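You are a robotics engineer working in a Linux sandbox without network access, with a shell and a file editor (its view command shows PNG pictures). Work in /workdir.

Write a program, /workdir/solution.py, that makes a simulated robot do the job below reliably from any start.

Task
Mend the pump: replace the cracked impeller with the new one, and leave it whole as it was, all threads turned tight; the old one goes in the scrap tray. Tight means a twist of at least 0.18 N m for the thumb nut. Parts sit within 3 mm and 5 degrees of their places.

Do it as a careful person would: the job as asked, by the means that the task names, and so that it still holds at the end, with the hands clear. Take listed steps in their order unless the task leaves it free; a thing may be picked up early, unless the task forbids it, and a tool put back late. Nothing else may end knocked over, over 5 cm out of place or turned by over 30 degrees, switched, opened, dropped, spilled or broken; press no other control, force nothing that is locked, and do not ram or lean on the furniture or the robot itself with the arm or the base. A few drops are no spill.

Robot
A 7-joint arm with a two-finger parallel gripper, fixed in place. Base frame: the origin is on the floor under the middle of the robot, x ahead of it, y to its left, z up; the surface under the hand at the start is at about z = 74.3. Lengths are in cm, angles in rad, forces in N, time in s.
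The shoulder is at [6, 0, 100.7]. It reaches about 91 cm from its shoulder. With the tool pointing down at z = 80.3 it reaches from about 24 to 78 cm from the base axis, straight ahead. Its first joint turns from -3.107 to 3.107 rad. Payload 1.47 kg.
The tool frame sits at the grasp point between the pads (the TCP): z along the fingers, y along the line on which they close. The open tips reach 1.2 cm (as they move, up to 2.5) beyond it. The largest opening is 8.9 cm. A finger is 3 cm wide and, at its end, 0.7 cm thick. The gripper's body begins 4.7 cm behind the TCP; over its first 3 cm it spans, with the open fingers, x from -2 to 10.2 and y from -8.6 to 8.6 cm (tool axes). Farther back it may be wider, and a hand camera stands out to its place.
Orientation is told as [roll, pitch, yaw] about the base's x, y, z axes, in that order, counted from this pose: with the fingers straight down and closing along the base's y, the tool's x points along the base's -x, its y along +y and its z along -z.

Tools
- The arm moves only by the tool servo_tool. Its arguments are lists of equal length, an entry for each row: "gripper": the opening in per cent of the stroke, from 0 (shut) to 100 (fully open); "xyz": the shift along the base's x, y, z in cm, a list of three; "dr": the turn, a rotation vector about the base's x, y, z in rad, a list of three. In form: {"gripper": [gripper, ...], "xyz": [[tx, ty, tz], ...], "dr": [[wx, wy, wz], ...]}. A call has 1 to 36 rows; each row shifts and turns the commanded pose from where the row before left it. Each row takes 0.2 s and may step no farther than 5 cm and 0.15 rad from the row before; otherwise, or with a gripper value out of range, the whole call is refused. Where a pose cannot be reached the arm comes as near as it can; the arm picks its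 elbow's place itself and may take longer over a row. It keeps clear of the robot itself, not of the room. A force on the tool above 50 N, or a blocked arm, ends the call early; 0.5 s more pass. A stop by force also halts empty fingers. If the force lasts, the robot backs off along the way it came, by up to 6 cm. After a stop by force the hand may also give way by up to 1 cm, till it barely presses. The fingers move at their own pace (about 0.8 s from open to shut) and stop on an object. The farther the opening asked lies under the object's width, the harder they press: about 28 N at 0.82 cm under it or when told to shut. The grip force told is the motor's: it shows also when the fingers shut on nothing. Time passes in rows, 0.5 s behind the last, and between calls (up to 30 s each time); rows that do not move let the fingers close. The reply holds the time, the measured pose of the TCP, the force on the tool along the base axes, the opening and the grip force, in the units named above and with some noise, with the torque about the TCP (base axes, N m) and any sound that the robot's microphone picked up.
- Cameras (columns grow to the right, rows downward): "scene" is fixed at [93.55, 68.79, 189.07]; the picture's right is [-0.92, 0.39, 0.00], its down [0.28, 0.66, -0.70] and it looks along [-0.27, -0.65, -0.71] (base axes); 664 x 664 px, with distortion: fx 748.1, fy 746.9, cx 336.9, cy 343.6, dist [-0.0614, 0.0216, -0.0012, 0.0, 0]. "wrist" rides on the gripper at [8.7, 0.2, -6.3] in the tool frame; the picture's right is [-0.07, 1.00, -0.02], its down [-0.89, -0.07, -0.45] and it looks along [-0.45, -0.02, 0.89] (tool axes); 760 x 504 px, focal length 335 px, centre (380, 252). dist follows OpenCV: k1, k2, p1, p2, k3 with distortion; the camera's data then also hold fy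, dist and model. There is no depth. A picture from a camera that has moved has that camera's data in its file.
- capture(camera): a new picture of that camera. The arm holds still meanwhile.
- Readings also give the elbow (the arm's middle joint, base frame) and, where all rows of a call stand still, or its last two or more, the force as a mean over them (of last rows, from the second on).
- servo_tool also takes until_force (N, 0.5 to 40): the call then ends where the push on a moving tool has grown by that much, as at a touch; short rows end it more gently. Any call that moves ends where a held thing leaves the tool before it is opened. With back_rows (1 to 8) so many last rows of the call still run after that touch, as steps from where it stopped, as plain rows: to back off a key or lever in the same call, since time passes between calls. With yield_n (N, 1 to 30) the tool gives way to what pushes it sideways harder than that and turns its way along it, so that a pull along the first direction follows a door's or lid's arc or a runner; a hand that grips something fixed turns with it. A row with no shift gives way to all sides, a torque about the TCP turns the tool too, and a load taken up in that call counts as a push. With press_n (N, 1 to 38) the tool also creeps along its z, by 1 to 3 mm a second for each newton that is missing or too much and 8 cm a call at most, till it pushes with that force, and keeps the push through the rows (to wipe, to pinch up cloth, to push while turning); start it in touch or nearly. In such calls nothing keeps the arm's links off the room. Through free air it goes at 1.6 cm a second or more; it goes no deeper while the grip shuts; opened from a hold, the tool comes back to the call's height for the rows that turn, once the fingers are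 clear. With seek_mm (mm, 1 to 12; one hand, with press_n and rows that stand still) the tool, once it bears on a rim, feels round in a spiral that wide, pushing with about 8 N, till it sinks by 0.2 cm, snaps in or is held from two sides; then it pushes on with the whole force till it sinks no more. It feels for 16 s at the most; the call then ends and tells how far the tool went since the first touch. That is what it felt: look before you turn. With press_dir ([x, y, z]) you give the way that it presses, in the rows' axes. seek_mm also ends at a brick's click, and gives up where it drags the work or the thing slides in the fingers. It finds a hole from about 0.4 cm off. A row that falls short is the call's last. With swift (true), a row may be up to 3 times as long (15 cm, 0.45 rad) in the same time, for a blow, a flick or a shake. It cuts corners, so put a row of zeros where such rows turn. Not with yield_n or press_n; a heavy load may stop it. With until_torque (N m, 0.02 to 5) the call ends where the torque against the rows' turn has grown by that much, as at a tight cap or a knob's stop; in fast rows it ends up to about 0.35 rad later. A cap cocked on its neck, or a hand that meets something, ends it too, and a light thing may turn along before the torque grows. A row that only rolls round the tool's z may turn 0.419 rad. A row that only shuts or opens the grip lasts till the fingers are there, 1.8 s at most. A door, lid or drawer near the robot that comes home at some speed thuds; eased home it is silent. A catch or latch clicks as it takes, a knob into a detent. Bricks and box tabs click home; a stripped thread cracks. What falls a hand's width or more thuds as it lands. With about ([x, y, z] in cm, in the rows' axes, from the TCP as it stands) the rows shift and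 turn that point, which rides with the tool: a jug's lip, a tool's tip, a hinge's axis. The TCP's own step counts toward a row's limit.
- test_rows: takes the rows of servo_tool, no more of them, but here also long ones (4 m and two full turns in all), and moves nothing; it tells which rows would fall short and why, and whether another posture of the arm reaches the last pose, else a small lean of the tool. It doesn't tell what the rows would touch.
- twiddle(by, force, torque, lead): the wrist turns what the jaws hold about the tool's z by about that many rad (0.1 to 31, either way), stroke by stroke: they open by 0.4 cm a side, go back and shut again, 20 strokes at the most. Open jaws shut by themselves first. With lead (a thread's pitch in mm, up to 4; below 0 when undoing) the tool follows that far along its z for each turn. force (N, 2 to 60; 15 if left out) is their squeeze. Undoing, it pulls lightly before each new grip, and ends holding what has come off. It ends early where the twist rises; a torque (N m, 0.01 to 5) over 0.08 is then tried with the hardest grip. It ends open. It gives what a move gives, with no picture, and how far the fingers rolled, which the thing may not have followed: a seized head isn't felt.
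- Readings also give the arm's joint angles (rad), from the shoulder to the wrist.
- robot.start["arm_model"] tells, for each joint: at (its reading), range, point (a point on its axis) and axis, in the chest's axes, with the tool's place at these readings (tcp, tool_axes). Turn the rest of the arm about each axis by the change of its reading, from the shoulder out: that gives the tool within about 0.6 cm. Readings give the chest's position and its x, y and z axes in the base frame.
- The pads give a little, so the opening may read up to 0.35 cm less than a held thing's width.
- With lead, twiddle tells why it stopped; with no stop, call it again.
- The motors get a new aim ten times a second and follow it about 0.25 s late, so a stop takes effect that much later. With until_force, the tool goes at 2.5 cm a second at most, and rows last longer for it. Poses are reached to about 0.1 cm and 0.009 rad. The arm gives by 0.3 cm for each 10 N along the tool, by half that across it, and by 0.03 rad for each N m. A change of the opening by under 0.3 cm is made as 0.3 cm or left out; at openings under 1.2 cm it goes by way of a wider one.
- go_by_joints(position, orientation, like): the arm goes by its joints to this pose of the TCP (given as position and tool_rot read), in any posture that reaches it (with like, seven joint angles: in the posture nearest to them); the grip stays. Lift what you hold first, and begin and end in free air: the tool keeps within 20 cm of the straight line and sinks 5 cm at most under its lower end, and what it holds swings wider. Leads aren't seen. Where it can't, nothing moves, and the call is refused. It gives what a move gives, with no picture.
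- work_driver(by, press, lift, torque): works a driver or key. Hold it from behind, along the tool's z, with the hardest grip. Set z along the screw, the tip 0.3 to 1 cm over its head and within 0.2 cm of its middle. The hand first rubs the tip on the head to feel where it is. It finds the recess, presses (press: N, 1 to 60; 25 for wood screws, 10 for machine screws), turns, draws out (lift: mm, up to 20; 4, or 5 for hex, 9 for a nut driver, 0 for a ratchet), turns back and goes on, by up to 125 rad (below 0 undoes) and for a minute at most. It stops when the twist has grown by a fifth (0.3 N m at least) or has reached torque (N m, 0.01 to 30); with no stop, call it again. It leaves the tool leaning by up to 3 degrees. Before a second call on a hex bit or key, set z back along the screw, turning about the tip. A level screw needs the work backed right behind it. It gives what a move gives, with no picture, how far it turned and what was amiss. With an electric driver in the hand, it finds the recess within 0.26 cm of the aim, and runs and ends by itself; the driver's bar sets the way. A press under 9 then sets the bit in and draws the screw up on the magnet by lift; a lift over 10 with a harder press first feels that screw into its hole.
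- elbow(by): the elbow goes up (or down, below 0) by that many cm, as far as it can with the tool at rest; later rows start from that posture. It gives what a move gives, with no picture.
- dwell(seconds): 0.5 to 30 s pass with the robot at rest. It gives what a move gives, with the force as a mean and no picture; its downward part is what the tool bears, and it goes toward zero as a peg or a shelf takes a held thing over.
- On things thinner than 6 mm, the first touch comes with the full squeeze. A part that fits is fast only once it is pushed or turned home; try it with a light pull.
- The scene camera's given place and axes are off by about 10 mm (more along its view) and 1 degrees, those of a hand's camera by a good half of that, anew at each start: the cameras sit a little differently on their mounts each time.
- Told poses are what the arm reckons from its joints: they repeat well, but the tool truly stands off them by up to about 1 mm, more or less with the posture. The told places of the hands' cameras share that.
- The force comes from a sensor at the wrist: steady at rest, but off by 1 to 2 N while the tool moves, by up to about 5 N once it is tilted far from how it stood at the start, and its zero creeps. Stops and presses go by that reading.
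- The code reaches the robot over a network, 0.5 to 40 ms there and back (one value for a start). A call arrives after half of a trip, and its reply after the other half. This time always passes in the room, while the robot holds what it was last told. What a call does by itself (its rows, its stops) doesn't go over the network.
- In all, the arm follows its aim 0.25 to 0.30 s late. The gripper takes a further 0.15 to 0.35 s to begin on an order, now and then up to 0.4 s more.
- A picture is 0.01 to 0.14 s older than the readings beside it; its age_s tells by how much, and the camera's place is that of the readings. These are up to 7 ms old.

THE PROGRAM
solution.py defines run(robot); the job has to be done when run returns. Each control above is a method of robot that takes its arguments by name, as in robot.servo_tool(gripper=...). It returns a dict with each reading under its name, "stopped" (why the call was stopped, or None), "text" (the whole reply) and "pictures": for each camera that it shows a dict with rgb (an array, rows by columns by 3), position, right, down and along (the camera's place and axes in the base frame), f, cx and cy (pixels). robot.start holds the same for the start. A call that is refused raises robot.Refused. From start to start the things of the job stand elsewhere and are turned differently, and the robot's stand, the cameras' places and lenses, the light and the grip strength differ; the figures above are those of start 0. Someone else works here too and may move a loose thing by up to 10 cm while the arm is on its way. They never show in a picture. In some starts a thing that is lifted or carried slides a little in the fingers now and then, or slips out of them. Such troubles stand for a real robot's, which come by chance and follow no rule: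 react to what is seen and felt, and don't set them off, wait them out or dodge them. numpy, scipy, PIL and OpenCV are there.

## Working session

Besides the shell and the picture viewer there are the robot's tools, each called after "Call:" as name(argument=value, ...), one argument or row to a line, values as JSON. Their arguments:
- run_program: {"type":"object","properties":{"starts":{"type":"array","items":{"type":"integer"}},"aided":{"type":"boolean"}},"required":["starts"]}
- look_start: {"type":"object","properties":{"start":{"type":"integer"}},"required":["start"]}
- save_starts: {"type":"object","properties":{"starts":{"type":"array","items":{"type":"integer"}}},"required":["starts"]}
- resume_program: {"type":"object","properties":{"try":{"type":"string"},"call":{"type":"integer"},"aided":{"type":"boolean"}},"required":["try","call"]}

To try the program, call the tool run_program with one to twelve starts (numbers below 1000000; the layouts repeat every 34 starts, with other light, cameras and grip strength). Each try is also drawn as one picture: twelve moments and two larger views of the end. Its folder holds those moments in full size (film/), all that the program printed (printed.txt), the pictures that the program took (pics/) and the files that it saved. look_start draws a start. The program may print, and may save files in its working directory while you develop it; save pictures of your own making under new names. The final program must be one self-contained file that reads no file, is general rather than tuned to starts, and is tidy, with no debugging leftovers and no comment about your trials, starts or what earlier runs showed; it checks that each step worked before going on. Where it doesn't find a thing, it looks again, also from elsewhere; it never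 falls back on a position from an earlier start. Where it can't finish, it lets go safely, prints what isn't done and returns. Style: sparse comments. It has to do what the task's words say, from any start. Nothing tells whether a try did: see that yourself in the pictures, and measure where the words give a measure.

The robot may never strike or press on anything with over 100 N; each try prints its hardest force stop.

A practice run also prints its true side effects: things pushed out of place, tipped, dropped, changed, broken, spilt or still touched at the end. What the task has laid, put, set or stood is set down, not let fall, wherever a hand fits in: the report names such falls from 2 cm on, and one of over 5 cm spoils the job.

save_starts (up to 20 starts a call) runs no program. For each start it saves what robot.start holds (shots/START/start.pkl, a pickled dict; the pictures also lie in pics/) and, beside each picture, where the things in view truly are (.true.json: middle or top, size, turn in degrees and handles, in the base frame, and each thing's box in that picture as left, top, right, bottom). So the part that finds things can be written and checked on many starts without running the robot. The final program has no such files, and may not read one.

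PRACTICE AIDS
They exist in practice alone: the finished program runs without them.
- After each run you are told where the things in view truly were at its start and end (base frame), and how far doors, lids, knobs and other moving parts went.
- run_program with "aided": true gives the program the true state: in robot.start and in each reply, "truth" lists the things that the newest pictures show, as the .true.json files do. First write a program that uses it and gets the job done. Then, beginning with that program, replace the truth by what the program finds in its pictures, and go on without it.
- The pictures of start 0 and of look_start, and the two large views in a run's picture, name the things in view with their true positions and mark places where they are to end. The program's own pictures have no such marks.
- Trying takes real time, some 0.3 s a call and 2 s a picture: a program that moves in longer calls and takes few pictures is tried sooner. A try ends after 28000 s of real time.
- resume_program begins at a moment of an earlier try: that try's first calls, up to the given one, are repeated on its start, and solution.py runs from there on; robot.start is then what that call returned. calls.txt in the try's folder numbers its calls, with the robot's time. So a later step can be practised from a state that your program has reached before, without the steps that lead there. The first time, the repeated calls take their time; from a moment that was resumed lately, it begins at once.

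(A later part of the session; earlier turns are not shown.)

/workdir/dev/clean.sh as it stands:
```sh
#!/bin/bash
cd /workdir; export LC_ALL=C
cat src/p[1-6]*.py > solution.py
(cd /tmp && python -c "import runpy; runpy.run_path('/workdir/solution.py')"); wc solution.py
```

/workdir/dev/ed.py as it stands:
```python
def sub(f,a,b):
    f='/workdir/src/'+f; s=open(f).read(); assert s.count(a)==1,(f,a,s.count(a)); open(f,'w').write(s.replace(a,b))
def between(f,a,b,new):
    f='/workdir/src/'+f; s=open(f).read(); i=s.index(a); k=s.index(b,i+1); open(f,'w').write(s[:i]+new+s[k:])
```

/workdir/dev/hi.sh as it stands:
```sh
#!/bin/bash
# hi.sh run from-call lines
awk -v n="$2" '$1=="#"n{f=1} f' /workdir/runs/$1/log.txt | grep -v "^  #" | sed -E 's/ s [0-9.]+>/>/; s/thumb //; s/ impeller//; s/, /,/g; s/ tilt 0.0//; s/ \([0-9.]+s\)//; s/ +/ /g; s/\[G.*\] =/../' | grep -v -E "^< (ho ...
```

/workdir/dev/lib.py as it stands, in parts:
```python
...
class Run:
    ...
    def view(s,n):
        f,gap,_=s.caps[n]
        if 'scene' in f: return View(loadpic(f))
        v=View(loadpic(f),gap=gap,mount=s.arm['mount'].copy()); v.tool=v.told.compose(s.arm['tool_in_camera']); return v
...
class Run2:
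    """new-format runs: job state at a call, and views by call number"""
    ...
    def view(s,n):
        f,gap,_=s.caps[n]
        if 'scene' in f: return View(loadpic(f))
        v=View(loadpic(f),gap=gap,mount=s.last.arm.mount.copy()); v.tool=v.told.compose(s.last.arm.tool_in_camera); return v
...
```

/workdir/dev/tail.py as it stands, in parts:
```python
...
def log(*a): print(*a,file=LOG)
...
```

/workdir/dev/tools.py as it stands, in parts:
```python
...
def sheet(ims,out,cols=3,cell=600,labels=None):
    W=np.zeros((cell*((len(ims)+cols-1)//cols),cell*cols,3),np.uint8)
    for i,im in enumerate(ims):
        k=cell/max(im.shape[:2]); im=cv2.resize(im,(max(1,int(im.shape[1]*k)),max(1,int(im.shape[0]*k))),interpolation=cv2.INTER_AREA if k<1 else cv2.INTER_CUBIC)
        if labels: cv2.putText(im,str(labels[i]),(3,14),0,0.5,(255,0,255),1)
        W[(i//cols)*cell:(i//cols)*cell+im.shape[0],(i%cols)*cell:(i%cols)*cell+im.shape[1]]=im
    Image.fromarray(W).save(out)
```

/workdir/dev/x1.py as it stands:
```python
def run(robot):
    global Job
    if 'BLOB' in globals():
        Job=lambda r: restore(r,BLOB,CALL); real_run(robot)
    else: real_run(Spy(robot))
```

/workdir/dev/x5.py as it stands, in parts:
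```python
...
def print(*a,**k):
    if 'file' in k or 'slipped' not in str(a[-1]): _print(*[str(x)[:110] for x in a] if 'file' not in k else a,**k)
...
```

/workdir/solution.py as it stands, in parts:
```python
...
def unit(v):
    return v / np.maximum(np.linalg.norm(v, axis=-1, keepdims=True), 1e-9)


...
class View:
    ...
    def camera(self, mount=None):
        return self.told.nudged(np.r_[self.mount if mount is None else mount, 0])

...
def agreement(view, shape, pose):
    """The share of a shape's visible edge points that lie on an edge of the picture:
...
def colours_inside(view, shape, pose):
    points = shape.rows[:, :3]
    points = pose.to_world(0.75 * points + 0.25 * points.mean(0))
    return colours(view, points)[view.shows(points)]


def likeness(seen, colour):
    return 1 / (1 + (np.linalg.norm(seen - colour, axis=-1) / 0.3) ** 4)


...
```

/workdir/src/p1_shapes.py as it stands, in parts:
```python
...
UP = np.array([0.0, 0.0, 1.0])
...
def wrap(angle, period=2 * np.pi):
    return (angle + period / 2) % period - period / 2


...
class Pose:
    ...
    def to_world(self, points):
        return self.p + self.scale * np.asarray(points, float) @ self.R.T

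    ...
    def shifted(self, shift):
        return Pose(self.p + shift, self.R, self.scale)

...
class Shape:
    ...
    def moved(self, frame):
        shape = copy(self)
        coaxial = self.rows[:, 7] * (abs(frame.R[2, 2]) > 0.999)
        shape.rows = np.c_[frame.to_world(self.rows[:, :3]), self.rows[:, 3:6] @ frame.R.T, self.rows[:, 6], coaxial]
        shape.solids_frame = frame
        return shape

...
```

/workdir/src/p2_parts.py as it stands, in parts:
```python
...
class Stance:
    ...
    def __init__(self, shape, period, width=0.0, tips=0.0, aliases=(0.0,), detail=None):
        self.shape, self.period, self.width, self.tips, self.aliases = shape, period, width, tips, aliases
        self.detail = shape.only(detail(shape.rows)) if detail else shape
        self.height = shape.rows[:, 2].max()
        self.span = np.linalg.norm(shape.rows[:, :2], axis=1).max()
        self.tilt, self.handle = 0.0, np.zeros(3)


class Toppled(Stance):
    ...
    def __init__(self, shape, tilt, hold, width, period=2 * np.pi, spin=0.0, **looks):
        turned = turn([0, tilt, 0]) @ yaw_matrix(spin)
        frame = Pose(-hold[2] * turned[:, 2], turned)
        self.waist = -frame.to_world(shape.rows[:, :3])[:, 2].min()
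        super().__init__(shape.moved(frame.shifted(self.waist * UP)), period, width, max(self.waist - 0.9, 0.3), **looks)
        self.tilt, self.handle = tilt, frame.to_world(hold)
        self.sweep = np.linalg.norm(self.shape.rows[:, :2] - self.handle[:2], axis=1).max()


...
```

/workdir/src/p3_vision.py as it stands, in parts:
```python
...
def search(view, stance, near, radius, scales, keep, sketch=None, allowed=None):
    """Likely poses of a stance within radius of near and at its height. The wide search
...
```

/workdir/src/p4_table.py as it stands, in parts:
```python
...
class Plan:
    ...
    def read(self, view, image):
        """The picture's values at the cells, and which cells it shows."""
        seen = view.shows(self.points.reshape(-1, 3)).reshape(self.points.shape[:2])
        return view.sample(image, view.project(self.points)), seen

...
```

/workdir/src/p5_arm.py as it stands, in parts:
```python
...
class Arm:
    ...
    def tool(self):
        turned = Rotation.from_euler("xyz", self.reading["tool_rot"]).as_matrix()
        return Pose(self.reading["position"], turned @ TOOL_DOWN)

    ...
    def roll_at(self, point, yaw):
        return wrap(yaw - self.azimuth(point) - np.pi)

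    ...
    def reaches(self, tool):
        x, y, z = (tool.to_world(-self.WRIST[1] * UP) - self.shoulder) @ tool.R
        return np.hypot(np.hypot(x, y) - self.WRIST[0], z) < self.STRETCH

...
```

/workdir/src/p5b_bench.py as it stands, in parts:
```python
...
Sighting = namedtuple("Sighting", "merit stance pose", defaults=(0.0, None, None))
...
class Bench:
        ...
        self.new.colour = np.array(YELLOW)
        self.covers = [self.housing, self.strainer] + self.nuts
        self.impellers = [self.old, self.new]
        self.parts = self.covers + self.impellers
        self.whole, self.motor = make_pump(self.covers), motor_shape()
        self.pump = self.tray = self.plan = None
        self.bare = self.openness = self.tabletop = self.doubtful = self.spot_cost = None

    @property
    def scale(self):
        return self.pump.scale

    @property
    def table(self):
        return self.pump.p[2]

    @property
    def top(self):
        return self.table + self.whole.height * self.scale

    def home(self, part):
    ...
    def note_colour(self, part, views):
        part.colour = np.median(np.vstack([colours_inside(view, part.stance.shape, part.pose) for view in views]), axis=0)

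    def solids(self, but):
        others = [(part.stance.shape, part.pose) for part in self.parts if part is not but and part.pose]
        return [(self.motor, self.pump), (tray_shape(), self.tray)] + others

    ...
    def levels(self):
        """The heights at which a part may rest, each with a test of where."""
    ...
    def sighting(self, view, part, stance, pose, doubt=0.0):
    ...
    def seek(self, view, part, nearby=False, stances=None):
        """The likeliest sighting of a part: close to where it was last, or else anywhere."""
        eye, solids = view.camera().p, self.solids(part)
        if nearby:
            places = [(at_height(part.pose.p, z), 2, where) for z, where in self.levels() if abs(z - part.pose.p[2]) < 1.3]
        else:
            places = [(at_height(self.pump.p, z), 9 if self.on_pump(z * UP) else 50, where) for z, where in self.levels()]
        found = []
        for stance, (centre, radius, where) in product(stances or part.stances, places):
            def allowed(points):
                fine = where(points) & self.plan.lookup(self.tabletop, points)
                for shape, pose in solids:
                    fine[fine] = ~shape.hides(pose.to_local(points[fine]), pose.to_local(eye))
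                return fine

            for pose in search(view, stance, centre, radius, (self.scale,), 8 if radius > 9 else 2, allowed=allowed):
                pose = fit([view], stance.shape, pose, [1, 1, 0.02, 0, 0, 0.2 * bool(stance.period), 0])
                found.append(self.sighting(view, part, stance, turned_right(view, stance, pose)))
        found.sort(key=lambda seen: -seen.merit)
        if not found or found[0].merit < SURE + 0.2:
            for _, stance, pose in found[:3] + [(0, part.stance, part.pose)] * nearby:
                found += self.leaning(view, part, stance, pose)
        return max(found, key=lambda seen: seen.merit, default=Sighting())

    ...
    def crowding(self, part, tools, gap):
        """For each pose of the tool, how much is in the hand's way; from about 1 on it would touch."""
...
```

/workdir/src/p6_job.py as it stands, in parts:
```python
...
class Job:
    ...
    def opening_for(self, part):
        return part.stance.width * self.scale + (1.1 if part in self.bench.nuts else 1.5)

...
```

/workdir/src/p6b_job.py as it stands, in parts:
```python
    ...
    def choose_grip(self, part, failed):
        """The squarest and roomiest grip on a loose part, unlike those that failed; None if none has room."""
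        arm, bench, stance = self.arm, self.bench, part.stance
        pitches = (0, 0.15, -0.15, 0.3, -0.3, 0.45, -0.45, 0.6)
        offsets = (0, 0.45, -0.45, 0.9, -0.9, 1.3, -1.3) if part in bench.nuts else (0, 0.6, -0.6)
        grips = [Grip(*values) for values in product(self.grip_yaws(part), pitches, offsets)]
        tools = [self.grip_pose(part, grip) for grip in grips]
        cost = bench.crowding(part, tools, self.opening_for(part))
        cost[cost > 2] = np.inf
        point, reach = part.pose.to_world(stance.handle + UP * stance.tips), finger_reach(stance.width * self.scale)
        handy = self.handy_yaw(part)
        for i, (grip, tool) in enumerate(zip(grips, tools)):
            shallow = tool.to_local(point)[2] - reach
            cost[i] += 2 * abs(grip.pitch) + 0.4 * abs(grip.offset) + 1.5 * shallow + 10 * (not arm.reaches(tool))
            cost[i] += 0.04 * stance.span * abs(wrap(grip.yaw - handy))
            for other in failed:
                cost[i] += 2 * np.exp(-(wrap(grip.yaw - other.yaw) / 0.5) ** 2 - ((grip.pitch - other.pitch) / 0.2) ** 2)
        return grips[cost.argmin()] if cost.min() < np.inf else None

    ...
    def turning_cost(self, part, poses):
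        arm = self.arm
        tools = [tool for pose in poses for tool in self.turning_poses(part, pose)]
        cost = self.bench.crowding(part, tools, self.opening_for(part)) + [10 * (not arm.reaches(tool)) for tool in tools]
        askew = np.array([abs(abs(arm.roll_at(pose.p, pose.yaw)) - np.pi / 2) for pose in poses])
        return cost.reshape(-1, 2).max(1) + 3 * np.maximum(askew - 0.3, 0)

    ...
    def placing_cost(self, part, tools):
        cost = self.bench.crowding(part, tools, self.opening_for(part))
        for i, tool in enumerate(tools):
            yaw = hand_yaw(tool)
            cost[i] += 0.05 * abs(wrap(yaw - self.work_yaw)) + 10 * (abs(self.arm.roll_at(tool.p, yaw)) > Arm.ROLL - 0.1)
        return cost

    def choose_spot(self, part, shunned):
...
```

Call:
run_program(
  starts=[36,37,38,39,40,42,43,44,46,48,50,51],
)

```text
start 36: the program ran to its end; ended at 1055 s after 549 calls; force stops 0; side effects: none; picture: runs/031_start36/film.png
truly, at the start (base frame, cm): new impeller middle [12.0, -47.8, 75.7], turned 136.0 degrees; pump housing middle [37.1, -45.2, 88.0], turned -142.0 degrees; pump strainer middle [38.4, -46.9, 89.8], turned -142.0 degrees; thumb nut middle [43.3, -43.1, 89.7], turned -142.0 degrees; thumb nut middle [33.5, -50.7, 89.7], turned -142.0 degrees; sump scrap top [17.4, -62.4, 74.9], turned -128.0 degrees
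truly, at the end (base frame, cm): pump housing middle [37.2, -45.2, 88.0], turned -142.0 degrees; pump strainer middle [38.5, -46.8, 89.8], turned -142.0 degrees; thumb nut middle [43.3, -43.1, 89.7], turned -101.0 degrees; thumb nut middle [33.5, -50.7, 89.7], turned 77.0 degrees; cracked impeller middle [17.6, -62.6, 76.1], turned -81.0 degrees; sump scrap top [17.4, -62.4, 74.9], turned -128.0 degrees; scrap tray middle [17.4, -62.4, 75.7], turned -128.0 degrees; leaflet middle [69.4, -46.0, 86.8], turned -133.0 degrees
#77 step 1 the thumb nut slipped from the fingers
#410 step 10 the thumb nut slipped from the fingers
The pump is mended, and the cracked impeller is in the scrap tray.

start 37: the program ran to its end; ended at 988 s after 520 calls; force stops 0; side effects: none; picture: runs/031_start37/film.png
truly, at the start (base frame, cm): new impeller middle [12.1, -43.9, 74.4], turned -79.0 degrees; pump housing middle [41.2, -42.1, 87.1], turned -146.0 degrees; pump strainer middle [42.4, -43.9, 88.8], turned -146.0 degrees; thumb nut middle [47.7, -40.4, 88.8], turned -146.0 degrees; thumb nut middle [37.1, -47.5, 88.8], turned -146.0 degrees; sump scrap top [24.7, -56.8, 73.5], turned -168.0 degrees
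truly, at the end (base frame, cm): pump housing middle [41.1, -42.1, 87.1], turned -147.0 degrees; pump strainer middle [42.3, -44.0, 88.8], turned -146.0 degrees; thumb nut middle [47.7, -40.4, 88.8], turned 157.0 degrees; thumb nut middle [37.1, -47.5, 88.8], turned 158.0 degrees; cracked impeller middle [24.4, -57.0, 74.8], turned -146.0 degrees; sump scrap top [24.7, -56.8, 73.5], turned -168.0 degrees; scrap tray middle [24.7, -56.8, 74.4], turned -168.0 degrees
The pump is mended, and the cracked impeller is in the scrap tray.

start 38: the program ran to its end; ended at 1034 s after 563 calls; force stops 0; side effects: none; picture: runs/031_start38/film.png
truly, at the start (base frame, cm): new impeller middle [22.7, -49.1, 76.2], turned 107.0 degrees; pump housing middle [35.1, -55.7, 88.4], turned -148.0 degrees; pump strainer middle [36.2, -57.5, 90.1], turned -148.0 degrees; thumb nut middle [41.4, -54.3, 90.0], turned -148.0 degrees; thumb nut middle [31.0, -60.7, 90.0], turned -148.0 degrees; sump scrap top [24.4, -75.5, 75.4], turned -158.0 degrees
truly, at the end (base frame, cm): pump housing middle [35.1, -55.7, 88.4], turned -149.0 degrees; pump strainer middle [36.2, -57.5, 90.1], turned -148.0 degrees; thumb nut middle [41.4, -54.3, 90.0], turned -109.0 degrees; thumb nut middle [31.0, -60.7, 90.0], turned 120.0 degrees; cracked impeller middle [24.1, -75.2, 76.6], turned -146.0 degrees; sump scrap top [24.4, -75.5, 75.4], turned -158.0 degrees; scrap tray middle [24.4, -75.5, 76.2], turned -158.0 degrees; leaflet middle [67.7, -64.9, 87.7], turned -132.0 degrees
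#350 step 9 the thumb nut slipped from the fingers
The pump is mended, and the cracked impeller is in the scrap tray.

start 39: the program ran to its end; ended at 920 s after 517 calls; force stops 0; side effects: none; picture: runs/031_start39/film.png
truly, at the start (base frame, cm): new impeller middle [61.4, -23.4, 75.4], turned 44.0 degrees; pump housing middle [50.6, -35.0, 87.6], turned -133.0 degrees; pump strainer middle [52.1, -36.5, 89.3], turned -133.0 degrees; thumb nut middle [56.3, -32.0, 89.3], turned -133.0 degrees; thumb nut middle [47.9, -41.0, 89.3], turned -133.0 degrees; sump scrap top [32.2, -36.6, 74.5], turned -129.0 degrees
truly, at the end (base frame, cm): pump housing middle [50.6, -35.1, 87.6], turned -133.0 degrees; pump strainer middle [52.0, -36.5, 89.3], turned -133.0 degrees; thumb nut middle [56.3, -32.0, 89.3], turned 85.0 degrees; thumb nut middle [47.9, -41.0, 89.3], turned 103.0 degrees; cracked impeller middle [32.1, -36.7, 75.8], turned -133.0 degrees; sump scrap top [32.2, -36.6, 74.5], turned -129.0 degrees; scrap tray middle [32.2, -36.6, 75.4], turned -129.0 degrees; leaflet middle [81.9, -43.1, 86.8], turned -141.0 degrees
The pump is mended, and the cracked impeller is in the scrap tray.

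start 40: the program ran to its end; ended at 883 s after 475 calls; force stops 0; side effects: none; picture: runs/031_start40/film.png
truly, at the start (base frame, cm): new impeller middle [40.7, -32.2, 76.3], turned 99.0 degrees; pump housing middle [53.2, -25.4, 88.9], turned -120.0 degrees; pump strainer middle [55.2, -26.5, 90.7], turned -120.0 degrees; thumb nut middle [58.4, -21.0, 90.7], turned -120.0 degrees; thumb nut middle [51.9, -32.0, 90.7], turned -120.0 degrees; sump scrap top [50.5, -46.5, 75.4], turned -138.0 degrees
truly, at the end (base frame, cm): pump housing middle [53.3, -25.3, 88.9], turned -120.0 degrees; pump strainer middle [55.2, -26.4, 90.7], turned -120.0 degrees; thumb nut middle [58.4, -21.0, 90.7], turned 26.0 degrees; thumb nut middle [51.9, -32.0, 90.7], turned 23.0 degrees; cracked impeller middle [50.5, -46.5, 76.6], turned -90.0 degrees; sump scrap top [50.5, -46.5, 75.4], turned -138.0 degrees; scrap tray middle [50.5, -46.5, 76.2], turned -138.0 degrees; leaflet middle [86.7, -24.5, 87.9], turned -111.0 degrees
The pump is mended, and the cracked impeller is in the scrap tray.

start 42: the program ran to its end; ended at 849 s after 481 calls; force stops 0; side effects: none; picture: runs/031_start42/film.png
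truly, at the start (base frame, cm): new impeller middle [37.7, -36.3, 75.1], turned -86.0 degrees; pump housing middle [54.6, -41.4, 88.4], turned -141.0 degrees; pump strainer middle [56.1, -43.2, 90.2], turned -141.0 degrees; thumb nut middle [61.2, -39.0, 90.2], turned -141.0 degrees; thumb nut middle [50.9, -47.4, 90.2], turned -141.0 degrees; sump scrap top [38.7, -54.7, 74.1], turned -162.0 degrees; scrap tray middle [38.7, -54.7, 75.0], turned -162.0 degrees
truly, at the end (base frame, cm): pump housing middle [54.7, -41.4, 88.4], turned -141.0 degrees; pump strainer middle [56.0, -43.2, 90.2], turned -141.0 degrees; thumb nut middle [61.2, -39.0, 90.2], turned -98.0 degrees; thumb nut middle [50.9, -47.4, 90.2], turned -98.0 degrees; cracked impeller middle [38.3, -55.0, 75.5], turned -137.0 degrees; sump scrap top [38.7, -54.7, 74.2], turned -162.0 degrees; scrap tray middle [38.7, -54.7, 75.0], turned -162.0 degrees; leaflet middle [83.6, -50.4, 86.6], turned -136.0 degrees
The pump is mended, and the cracked impeller is in the scrap tray.

start 43: the program ran to its end; ended at 1221 s after 588 calls; force stops 0; side effects: none; picture: runs/031_start43/film.png
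truly, at the start (base frame, cm): new impeller middle [26.2, -23.0, 75.6], turned 137.0 degrees; pump housing middle [44.4, -31.5, 88.3], turned -130.0 degrees; pump strainer middle [46.1, -32.9, 90.1], turned -130.0 degrees; thumb nut middle [50.2, -28.0, 90.0], turned -130.0 degrees; thumb nut middle [42.1, -37.8, 90.0], turned -130.0 degrees; sump scrap top [32.3, -50.7, 74.7], turned 33.0 degrees
truly, at the end (base frame, cm): pump housing middle [44.5, -31.4, 88.3], turned -130.0 degrees; pump strainer middle [46.1, -32.8, 90.1], turned -129.0 degrees; thumb nut middle [50.2, -28.0, 90.0], turned 35.0 degrees; thumb nut middle [42.1, -37.8, 90.0], turned -125.0 degrees; cracked impeller middle [32.2, -50.8, 76.0], turned -130.0 degrees; sump scrap top [32.3, -50.7, 74.7], turned 33.0 degrees; scrap tray middle [32.3, -50.7, 75.6], turned 33.0 degrees; leaflet middle [75.0, -34.7, 87.6], turned -135.0 degrees
#426 step 10 the thumb nut slipped from the fingers
The pump is mended, and the cracked impeller is in the scrap tray.

start 44: the program ran to its end; ended at 915 s after 485 calls; force stops 0; side effects: none; picture: runs/031_start44/film.png
truly, at the start (base frame, cm): new impeller middle [34.9, -29.7, 75.7], turned 65.0 degrees; pump housing middle [50.1, -31.4, 88.1], turned -135.0 degrees; pump strainer middle [51.7, -33.0, 89.9], turned -135.0 degrees; thumb nut middle [56.1, -28.5, 89.8], turned -135.0 degrees; thumb nut middle [47.3, -37.4, 89.8], turned -135.0 degrees; sump scrap top [31.0, -41.6, 74.8], turned -144.0 degrees; scrap tray middle [31.0, -41.6, 75.7], turned -144.0 degrees
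truly, at the end (base frame, cm): pump housing middle [50.2, -31.4, 88.1], turned -135.0 degrees; pump strainer middle [51.7, -32.9, 89.9], turned -135.0 degrees; thumb nut middle [56.1, -28.5, 89.8], turned -12.0 degrees; thumb nut middle [47.3, -37.4, 89.8], turned -20.0 degrees; cracked impeller middle [31.0, -41.6, 76.1], turned -135.0 degrees; sump scrap top [31.0, -41.6, 74.8], turned -144.0 degrees; scrap tray middle [31.0, -41.6, 75.7], turned -144.0 degrees; leaflet middle [86.4, -21.9, 87.0], turned -139.0 degrees
The pump is mended, and the cracked impeller is in the scrap tray.

start 46: the program ran to its end; ended at 1966 s after 662 calls; force stops 0; side effects: sump nut1 on the floor; picture: runs/031_start46/film.png
truly, at the start (base frame, cm): new impeller middle [10.2, -40.3, 74.4], turned -124.0 degrees; pump housing middle [30.3, -48.1, 88.1], turned -150.0 degrees; pump strainer middle [31.5, -50.2, 90.1], turned -150.0 degrees; thumb nut middle [37.4, -46.7, 90.0], turned -150.0 degrees; thumb nut middle [25.5, -53.6, 90.0], turned -150.0 degrees; sump scrap top [17.0, -62.9, 73.4], turned 126.0 degrees
truly, at the end (base frame, cm): pump housing middle [30.2, -48.1, 88.1], turned -150.0 degrees; pump strainer middle [31.5, -50.2, 90.1], turned -150.0 degrees; thumb nut middle [37.4, -46.7, 90.0], turned 137.0 degrees; cracked impeller middle [17.1, -62.9, 74.8], turned -150.0 degrees; leaflet middle [64.2, -57.3, 86.1], turned -144.0 degrees; scrap tray middle [17.0, -62.9, 74.3], turned 126.0 degrees
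#85 step 1 the thumb nut slipped from the fingers
#448 step 10 the thumb nut slipped from the fingers
#509 step 10 the thumb nut slipped from the fingers
#661 step 10 the hand can't get at the thumb nut
Stopped: the hand can't get at the thumb nut. Not done: screw on the second thumb nut; tighten the first thumb nut; tighten the second thumb nut.

start 48: the program ran to its end; ended at 942 s after 498 calls; force stops 0; side effects: none; picture: runs/031_start48/film.png
truly, at the start (base frame, cm): new impeller middle [29.7, -36.9, 75.6], turned 32.0 degrees; pump housing middle [52.3, -24.7, 88.2], turned -131.0 degrees; pump strainer middle [53.9, -26.1, 90.0], turned -131.0 degrees; thumb nut middle [58.1, -21.4, 89.9], turned -131.0 degrees; thumb nut middle [49.8, -30.9, 89.9], turned -131.0 degrees; sump scrap top [40.1, -44.9, 74.7], turned 40.0 degrees; scrap tray middle [40.1, -44.9, 75.6], turned 40.0 degrees
truly, at the end (base frame, cm): pump housing middle [52.3, -24.7, 88.2], turned -131.0 degrees; pump strainer middle [53.9, -26.2, 90.0], turned -131.0 degrees; thumb nut middle [58.1, -21.4, 89.9], turned 120.0 degrees; thumb nut middle [49.8, -30.9, 89.9], turned 137.0 degrees; cracked impeller middle [40.0, -45.0, 76.0], turned -132.0 degrees; sump scrap top [40.1, -44.9, 74.7], turned 40.0 degrees; scrap tray middle [40.1, -44.9, 75.6], turned 40.0 degrees; leaflet middle [81.5, -33.0, 87.4], turned -133.0 degrees
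The pump is mended, and the cracked impeller is in the scrap tray.

start 50: the program ran to its end; ended at 1023 s after 549 calls; force stops 0; side effects: none; picture: runs/031_start50/film.png
truly, at the start (base frame, cm): new impeller middle [48.2, -30.5, 75.8], turned -129.0 degrees; pump housing middle [62.3, -25.1, 89.4], turned -122.0 degrees; pump strainer middle [64.3, -26.4, 91.3], turned -122.0 degrees; thumb nut middle [67.9, -20.6, 91.2], turned -122.0 degrees; thumb nut middle [60.7, -32.1, 91.2], turned -122.0 degrees; sump scrap top [61.4, -49.9, 74.8], turned 129.0 degrees
truly, at the end (base frame, cm): pump housing middle [62.2, -25.2, 89.4], turned -122.0 degrees; pump strainer middle [64.3, -26.4, 91.3], turned -122.0 degrees; thumb nut middle [67.9, -20.6, 91.2], turned 65.0 degrees; thumb nut middle [60.7, -32.1, 91.2], turned 63.0 degrees; cracked impeller middle [61.0, -50.1, 76.2], turned -122.0 degrees; sump scrap top [61.4, -49.9, 74.8], turned 129.0 degrees; scrap tray middle [61.4, -49.9, 75.6], turned 129.0 degrees; leaflet middle [94.2, -14.3, 87.3], turned -123.0 degrees
#91 step 1 the thumb nut slipped from the fingers
#201 step 4 the housing slipped from the fingers
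The pump is mended, and the cracked impeller is in the scrap tray.

start 51: the program ran to its end; ended at 905 s after 515 calls; force stops 0; side effects: none; picture: runs/031_start51/film.png
truly, at the start (base frame, cm): new impeller middle [46.8, -27.3, 75.8], turned -142.0 degrees; pump housing middle [59.2, -28.2, 89.3], turned -125.0 degrees; pump strainer middle [61.1, -29.5, 91.2], turned -125.0 degrees; thumb nut middle [65.0, -24.0, 91.2], turned -125.0 degrees; thumb nut middle [57.2, -35.1, 91.2], turned -125.0 degrees; sump scrap top [44.9, -47.9, 74.8], turned -97.0 degrees
truly, at the end (base frame, cm): pump housing middle [59.2, -28.2, 89.3], turned -125.0 degrees; pump strainer middle [61.0, -29.6, 91.2], turned -125.0 degrees; thumb nut middle [65.0, -24.0, 91.2], turned -174.0 degrees; thumb nut middle [57.2, -35.1, 91.2], turned -176.0 degrees; cracked impeller middle [44.6, -48.1, 76.2], turned -125.0 degrees; sump scrap top [44.9, -47.9, 74.8], turned -97.0 degrees; scrap tray middle [44.9, -47.9, 75.7], turned -97.0 degrees; leaflet middle [93.7, -22.5, 86.7], turned -135.0 degrees
The pump is mended, and the cracked impeller is in the scrap tray.
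```

```bash
cd /workdir && cat > dev/t19.py <<'EOF'
import glob,re,sys,numpy as np
for d in sorted(sum((glob.glob('runs/'+p) for p in sys.argv[1:]),[])):
    L=open(d+'/log.txt').read().split('\n')
    pump=np.array(eval(re.search(r'< survey <(\[[^\]]*\])',"\n".join(L))[1]))
    for i,l in enumerate(L):
        if l.startswith('!!!') and 'slipped' in l:
            calls=[x for x in L[:i] if x.startswith('  #') and ' p [' in x][-3:]
            P=[np.array(eval(re.search(r' p (\[[^\]]*\])',x)[1])) for x in calls]
            f=None
            for x in L[i:i+150]:
                m=re.search(r'< seek.* = (0\.[5-9]\d) (st\S+) <(\[[^\]]*\])',x)
                if m: f=m; break
            q=np.array(eval(f[3])) if f else None
            print(d[5:],l.split('the ')[1][:9],calls[1].split()[0],calls[1].split()[1],'h %.0f'%(P[1][2]-2.8-pump[2]),'from pump %.0f'%np.hypot(*(P[1]-pump)[:2]),'->',(f[2],'went %.0f'%np.hypot(*(q-P[1])[:2]),'z %.0f'%(q[2]-pump[2])) if f else 'LOST')
EOF
python dev/t19.py '02[23]_*' '031_*'
```

```text
022_start0 housing s #168 servo h 18 from pump 0 -> ('st0.00', 'went 0', 'z 13')
022_start11 thumb nut #67 go_by h 17 from pump 21 -> ('st0.00', 'went 0', 'z -0')
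022_start11 housing s #267 servo h 6 from pump 16 -> ('st0.00', 'went 1', 'z -0')
022_start11 thumb nut #353 go_by h 18 from pump 9 -> ('st3.14', 'went 24', 'z 0')
023_start1 thumb nut #86 servo h 18 from pump 6 -> ('st0.00', 'went 0', 'z 15')
023_start21 housing s #155 servo h 6 from pump 28 -> ('st0.00', 'went 0', 'z -0')
023_start21 thumb nut #397 servo h 15 from pump 19 -> ('st3.14', 'went 6', 'z 0')
023_start23 strainer  #180 servo h 6 from pump 31 -> ('st0.00', 'went 0', 'z 0')
023_start7 thumb nut #126 go_by h 19 from pump 19 -> ('st0.00', 'went 4', 'z 0')
023_start7 thumb nut #352 go_by h 20 from pump 22 -> ('st3.14', 'went 21', 'z 0')
031_start36 thumb nut #76 go_by h 19 from pump 22 -> ('st0.00', 'went 8', 'z 0')
031_start36 thumb nut #409 go_by h 19 from pump 14 -> ('st0.00', 'went 25', 'z 0')
031_start38 thumb nut #349 servo h 4 from pump 22 -> ('st3.14', 'went 4', 'z 0')
031_start43 thumb nut #425 servo h 19 from pump 26 -> ('st0.89', 'went 17', 'z 1')
031_start46 thumb nut #84 go_by h 21 from pump 24 -> ('st0.89', 'went 8', 'z -0')
031_start46 thumb nut #447 go_by h 21 from pump 14 -> ('st3.14', 'went 17', 'z -0')
031_start46 thumb nut #508 go_by h 22 from pump 11 -> ('st0.89', 'went 29', 'z 0')
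031_start50 thumb nut #90 go_by h 20 from pump 21 -> ('st0.00', 'went 0', 'z -0')
031_start50 housing s #200 servo h 17 from pump 0 -> ('st0.00', 'went 0', 'z 13')
```

```bash
cd /workdir && awk '$1=="#506"{f=1} $1=="#510"{exit} f' runs/031_start46/log.txt | sed -E 's/, /,/g' | cut -c1-260; dev/hi.sh 031_start46 510 24; cat > dev/t16.py <<'EOF'
exec(open('dev/lib.py').read())
r=Run2(31,46); ns=[n for n in r.caps if n>509][:4]
sheet([r.view(n).rgb for n in ns],'v/a.png',2,600,ns)
im=np.array(Image.open('v/a.png')); Image.fromarray(np.vstack([im[:400],im[600:1000]])).save('v/a.png')
EOF
python dev/t16.py
```

```text
  #506 servo 6 [0.0,-0.01,3.0,0.0]  t 1048.0 p [39.04,-22.43,79.49] r [0.002,0.0,0.517] F [0.5,0.8,-1.6] T -0.02 gap 2.72 27.7 q [-0.8,0.1,0.2,2.5,-0.0,0.6,2.0] 
< is_square thumb nutB = True  
> start_nut thumb nutB @ 506
  #507 servo 7 [0.02,-0.03,16.95,-0.0]  t 1049.9 p [39.02,-22.4,96.5] r [-0.007,0.005,0.517] F [0.4,0.7,-1.6] T -0.03 gap 2.72 28.0 q [-0.7,-0.2,0.1,2.3,0.0,1.1,2.0] 
  #508 go_by 0  {'sition': [25.41,-53.68,96.44]} t 1053.5 p [35.49,-39.63,97.73] r [-0.008,0.007,2.691] F [-1.1,-0.5,-2.1] T -0.03 gap 0.0 22.2 q [-1.0,0.1,0.1,1.9,0.0,1.1,-0.5] ['heard: thud','stopped: the held thing left the tool; the commanded pose is now t
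  #509 dwell 0  {'econds': 3} t 1057.0 p [35.72,-39.41,97.68] r [-0.01,0.007,2.691] F [0.6,0.8,-0.9] T -0.02 gap 0.0 22.8 q [-1.0,0.1,0.1,1.9,0.0,1.1,-0.5] ['heard: thud']
!!! Mishap the thumb nut slipped from the fingers
=== STEP 10 screw on the second thumb nut @ 509
> come_over thumb nutB [] @ 509
> locate thumb nutB @ 509
< seek nutB = 0.38 st0.00 <[38.32,-46.33,91.67] yaw 0.0> 
< seek nutB = 0.42 st0.89 <[-11.6,-72.66,73.09] yaw -71.1> 
< seek nutB = 0.35 st0.89 <[36.79,-51.51,90.12] yaw -54.7> 
< seek nutB = 0.29 st1.57 <[25.1,-59.31,74.29] yaw 32.2> 
< seek nutB = 0.54 st0.89 <[62.55,-50.73,73.09] yaw -84.1> 
< seek nutB = 0.45 st0.00 <[38.36,-46.6,90.97] yaw 1.4 tilt 14.1> 
< seek nutB = 0.39 st0.00 <[34.93,-47.87,91.67] yaw 0.0> 
< seek nutB = 0.37 st0.00 <[-21.37,-76.01,73.09] yaw 0.0> 
< seek nutB = 0.39 st1.57 <[64.66,-48.44,73.09] yaw 105.7> 
< seek nutB = 0.58 st0.89 <[37.16,-48.02,90.41] yaw -99.9 tilt 26.6> 
< choose_grip nutB [] = G(1.40,0.00,0.00) 
< seek nutB = 0.33 st0.89 <[37.04,-47.9,91.67] yaw 59.8> 
< seek nutB = 0.43 st0.89 <[60.75,-51.47,73.08] yaw -2.0> 
< seek nutB True [st0.89] = 0.36 st0.89 <[38.62,-46.49,90.47] yaw 71.8 tilt 19.3> 
< seek nutB = 0.34 st1.57 <[31.11,-44.65,74.29] yaw 89.1> 
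< seek nutB True [st0.89] = 0.38 st0.89 <[37.51,-51.41,90.12] yaw -52.6> 
< seek nutB = 0.38 st0.89 <[37.51,-51.41,90.12] yaw -52.6> 
< seek nutB = 0.29 st1.57 <[31.44,-45.74,90.12] yaw 57.2> 
< seek nutB = 0.49 st0.00 <[36.68,-44.84,91.67] yaw 0.0> 
< seek nutB True [st0.89] = 0.49 st0.89 <[38.81,-46.46,91.9] yaw -38.2 tilt 25.1> 
< seek nutB = 0.48 st0.89 <[38.82,-46.46,91.89] yaw -38.2 tilt 25.1> 
< seek nutB True [st0.89] = 0.45 st0.89 <[35.66,-47.71,91.67] yaw 63.1> 
< seek nutB = 0.39 st0.00 <[34.95,-47.96,91.67] yaw 0.0> 
< seek nutB = 0.23 st0.89 <[-9.15,-81.62,73.09] yaw -149.7> 
```

View /workdir/v/a.png

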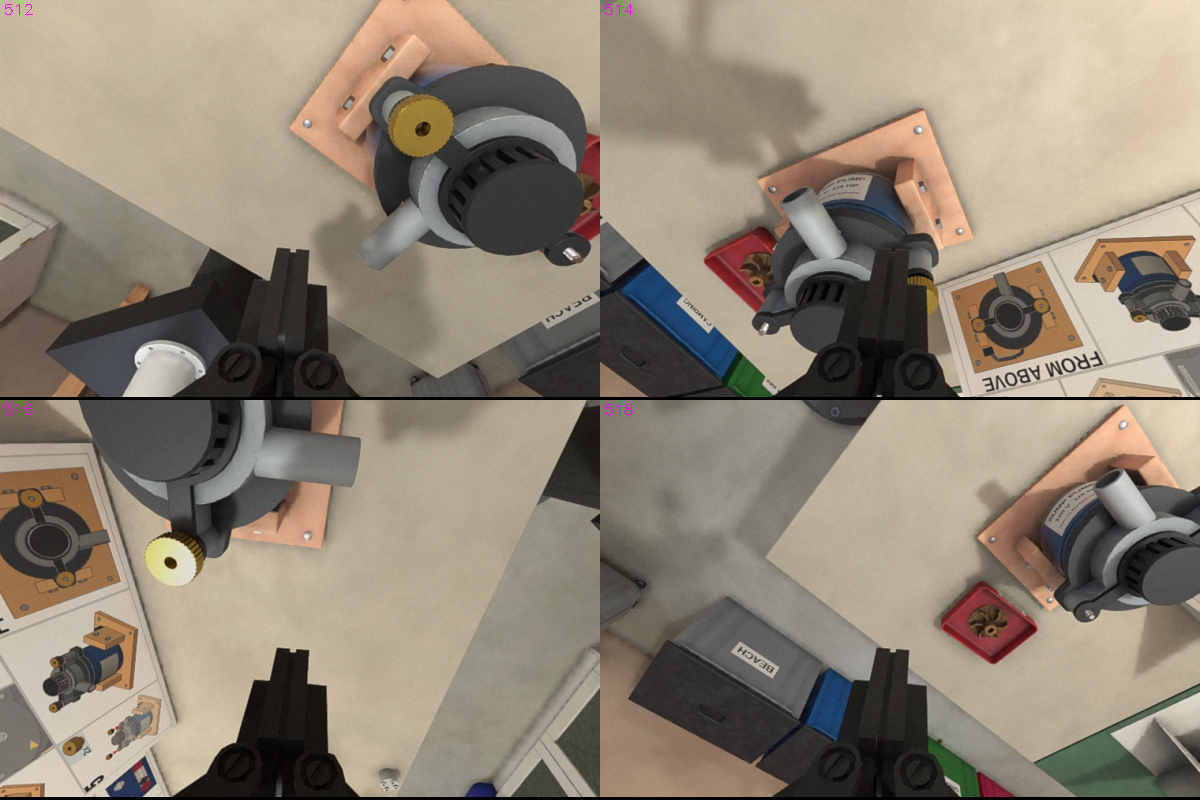

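```bash
cd /workdir && cat > /tmp/e1.py <<'EOF'
exec(open('/workdir/dev/ed.py').read())
between('p5b_bench.py',"    def sighting(","    def seek(",'''    def sighting(self, view, part, stance, pose, doubt=0.0):
        """Rates a pose by edges and colour; lower where another part is seen, or this one was sought in vain."""
        merit = agreement(view, stance.shape, pose) - doubt
        seen = colours_inside(view, stance.shape, pose)
        if part.colour is not None and len(seen):
            merit -= 0.5 * max(0.7 - likeness(seen, part.colour).mean(), 0)
        sight = unit(pose.p - view.camera().p)
        for other in self.nuts + self.impellers:
            if other is not part and other.pose and other.upright.span >= part.upright.span:
                merit -= 0.4 * (np.linalg.norm(np.cross(sight, other.pose.p - pose.p)) < other.upright.span + 0.3)
        return Sighting(merit - 0.1 * sum(np.linalg.norm(pose.p - miss) < 1.5 for miss in part.misses), stance, pose)

''')
EOF
python /tmp/e1.py; dev/clean.sh; python -m pyflakes solution.py 2>&1 | head; awk 'length>120{print FILENAME":"FNR": "length}' src/*.py; python - <<'EOF'
import ast,re,collections
s=open('/workdir/solution.py').read(); t=ast.parse(s); c=collections.Counter(re.findall(r'\w+',s))
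for n in ast.walk(t):
    if isinstance(n,(ast.FunctionDef,ast.ClassDef)) and c[n.name]<2: print('unused def',n.name)
    if isinstance(n,ast.Attribute) and isinstance(n.ctx,ast.Store) and not any(isinstance(m,ast.Attribute) and m.attr==n.attr and isinstance(m.ctx,ast.Load) for m in ast.walk(t)): print('unused attr',n.attr)
    if isinstance(n,ast.alias) and c[(n.asname or n.name)]<2: print('unused import',n.name)
    if isinstance(n,ast.FunctionDef):
        st={m.id for m in ast.walk(n) if isinstance(m,ast.Name) and isinstance(m.ctx,ast.Store)}|{a.arg for a in n.args.args}
        ld={m.id for m in ast.walk(n) if isinstance(m,ast.Name) and isinstance(m.ctx,ast.Load)}
        if st-ld-{'_','self'}: print('unused local',n.name,st-ld)
        if not n.name.startswith('__') and n.name!='run' and not any((isinstance(m,ast.Attribute) and m.attr==n.name) or (isinstance(m,ast.Name) and m.id==n.name and isinstance(m.ctx,ast.Load) and n.col_offset!=4) for m in ast.walk(t)): print('never called?',n.name)
for n in t.body:
    if isinstance(n,ast.Assign):
        for m in ast.walk(n.targets[0]):
            if isinstance(m,ast.Name) and c[m.id]<2: print('unused const',m.id)
EOF
grep -n "#" solution.py | grep -v -- "-----" | cut -c1-140
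```

```text
 1764  9200 80891 solution.py
python3.13: No module named pyflakes
src/p2_parts.py:112: 121
src/p5b_bench.py:82: 122
src/p5b_bench.py:121: 123
src/p5b_bench.py:123: 122
src/p6b_job.py:32: 121
src/p6b_job.py:157: 122
src/p6b_job.py:211: 121
unused def run
never called? misfit
never called? twist
108:        self.rows = np.zeros((0, 8))  # point, tangent, radius of a round outline, coaxial flag
202:# Nominal sizes; the pump's true scale is measured. A part's frame is at the middle of its
203:# foot, with x along the line of the studs (the impeller's: along its bore).
322:        self.misses = []  # places where it was thought to be, and was not
709:    WRIST = (7.6, 24.7)  # the wrist joint, from a TCP that points down: towards the base, and up
710:    STRETCH = 64.2       # shoulder to wrist joint, with the elbow not quite straight
711:    ROLL = 2.7           # the last joint's usable turn, either way
874:SURE = 0.5     # the agreement from which a shape counts as seen
875:LIKELY = 0.33  # and from which it is worth a closer look
946:        # Whatever stands behind the pump may be tall.
948:        # Parts are best laid near the pump and far from the table's edges.
1058:TABLE = 74.3             # roughly; it is measured
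1059:THREAD = 0.1             # the studs' pitch
1060:TWISTS = (0.27, 0.23)    # N m: aimed at, and made do with where the pads slip; tight is 0.18
1061:PITCHES = (-0.38, 1.12)  # how far the hand can pitch at the table, with its camera down and up
1063:# pitch: about the line on which the fingers close; offset: of the part across the fingers' width
1337:        # The pads set the part's axis square to the line on which they close.
```

```bash
cd /workdir && cat > /tmp/e1.py <<'EOF'
exec(open('/workdir/dev/ed.py').read())
f='p5b_bench.py'
sub(f,"""                merit -= 0.4 * (np.linalg.norm(np.cross(sight, other.pose.p - pose.p)) < other.upright.span + 0.3)
""","""                apart = other.pose.p - pose.p
                merit -= 0.4 * (np.linalg.norm(apart - 0.65 * sight * (sight @ apart)) < other.upright.span + 0.3)
""")
sub(f,"""        part.colour = np.median(np.vstack([colours_inside(view, part.stance.shape, part.pose) for view in views]), axis=0)
""","""        seen = [colours_inside(view, part.stance.shape, part.pose) for view in views]
        part.colour = np.median(np.vstack(seen), axis=0)
""")
sub(f,"""        eye, solids = view.camera().p, self.solids(part)
""","""        eye, solids, levels = view.camera().p, self.solids(part), self.levels()
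""")
sub(f,"for z, where in self.levels() if abs","for z, where in levels if abs")
sub(f,"else 50, where) for z, where in self.levels()]","else 50, where) for z, where in levels]")
sub('p5_arm.py','''    @property
    def twist(self):
        return self.reading["ft_torque"][2]

''','')
sub('p2_parts.py',"""        super().__init__(shape.moved(frame.shifted(self.waist * UP)), period, width, max(self.waist - 0.9, 0.3), **looks)
        self.tilt, self.handle = tilt, frame.to_world(hold)
        self.sweep = np.linalg.norm(self.shape.rows""","""        shape = shape.moved(frame.shifted(self.waist * UP))
        super().__init__(shape, period, width, max(self.waist - 0.9, 0.3), **looks)
        self.tilt, self.handle = tilt, frame.to_world(hold)
        self.sweep = np.linalg.norm(shape.rows""")
f='p6b_job.py'
sub(f,"""                cost[i] += 2 * np.exp(-(wrap(grip.yaw - other.yaw) / 0.5) ** 2 - ((grip.pitch - other.pitch) / 0.2) ** 2)
""","""                cost[i] += 2 * np.exp(-4 * wrap(grip.yaw - other.yaw) ** 2 - 25 * (grip.pitch - other.pitch) ** 2)
""")
sub(f,"""        cost = self.bench.crowding(part, tools, self.opening_for(part)) + [10 * (not arm.reaches(tool)) for tool in tools]
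""","""        cost = self.bench.crowding(part, tools, self.opening_for(part))
        cost += [10 * (not arm.reaches(tool)) for tool in tools]
""")
sub(f,"""            cost[i] += 0.05 * abs(wrap(yaw - self.work_yaw)) + 10 * (abs(self.arm.roll_at(tool.p, yaw)) > Arm.ROLL - 0.1)
""","""            cost[i] += 0.05 * abs(wrap(yaw - self.work_yaw))
            cost[i] += 10 * (abs(self.arm.roll_at(tool.p, yaw)) > Arm.ROLL - 0.1)
""")
EOF
python /tmp/e1.py; awk 'length>120{print FILENAME":"FNR": "length}' src/*.py; dev/build.sh dev/x1.py
```

```text
(no output)
```

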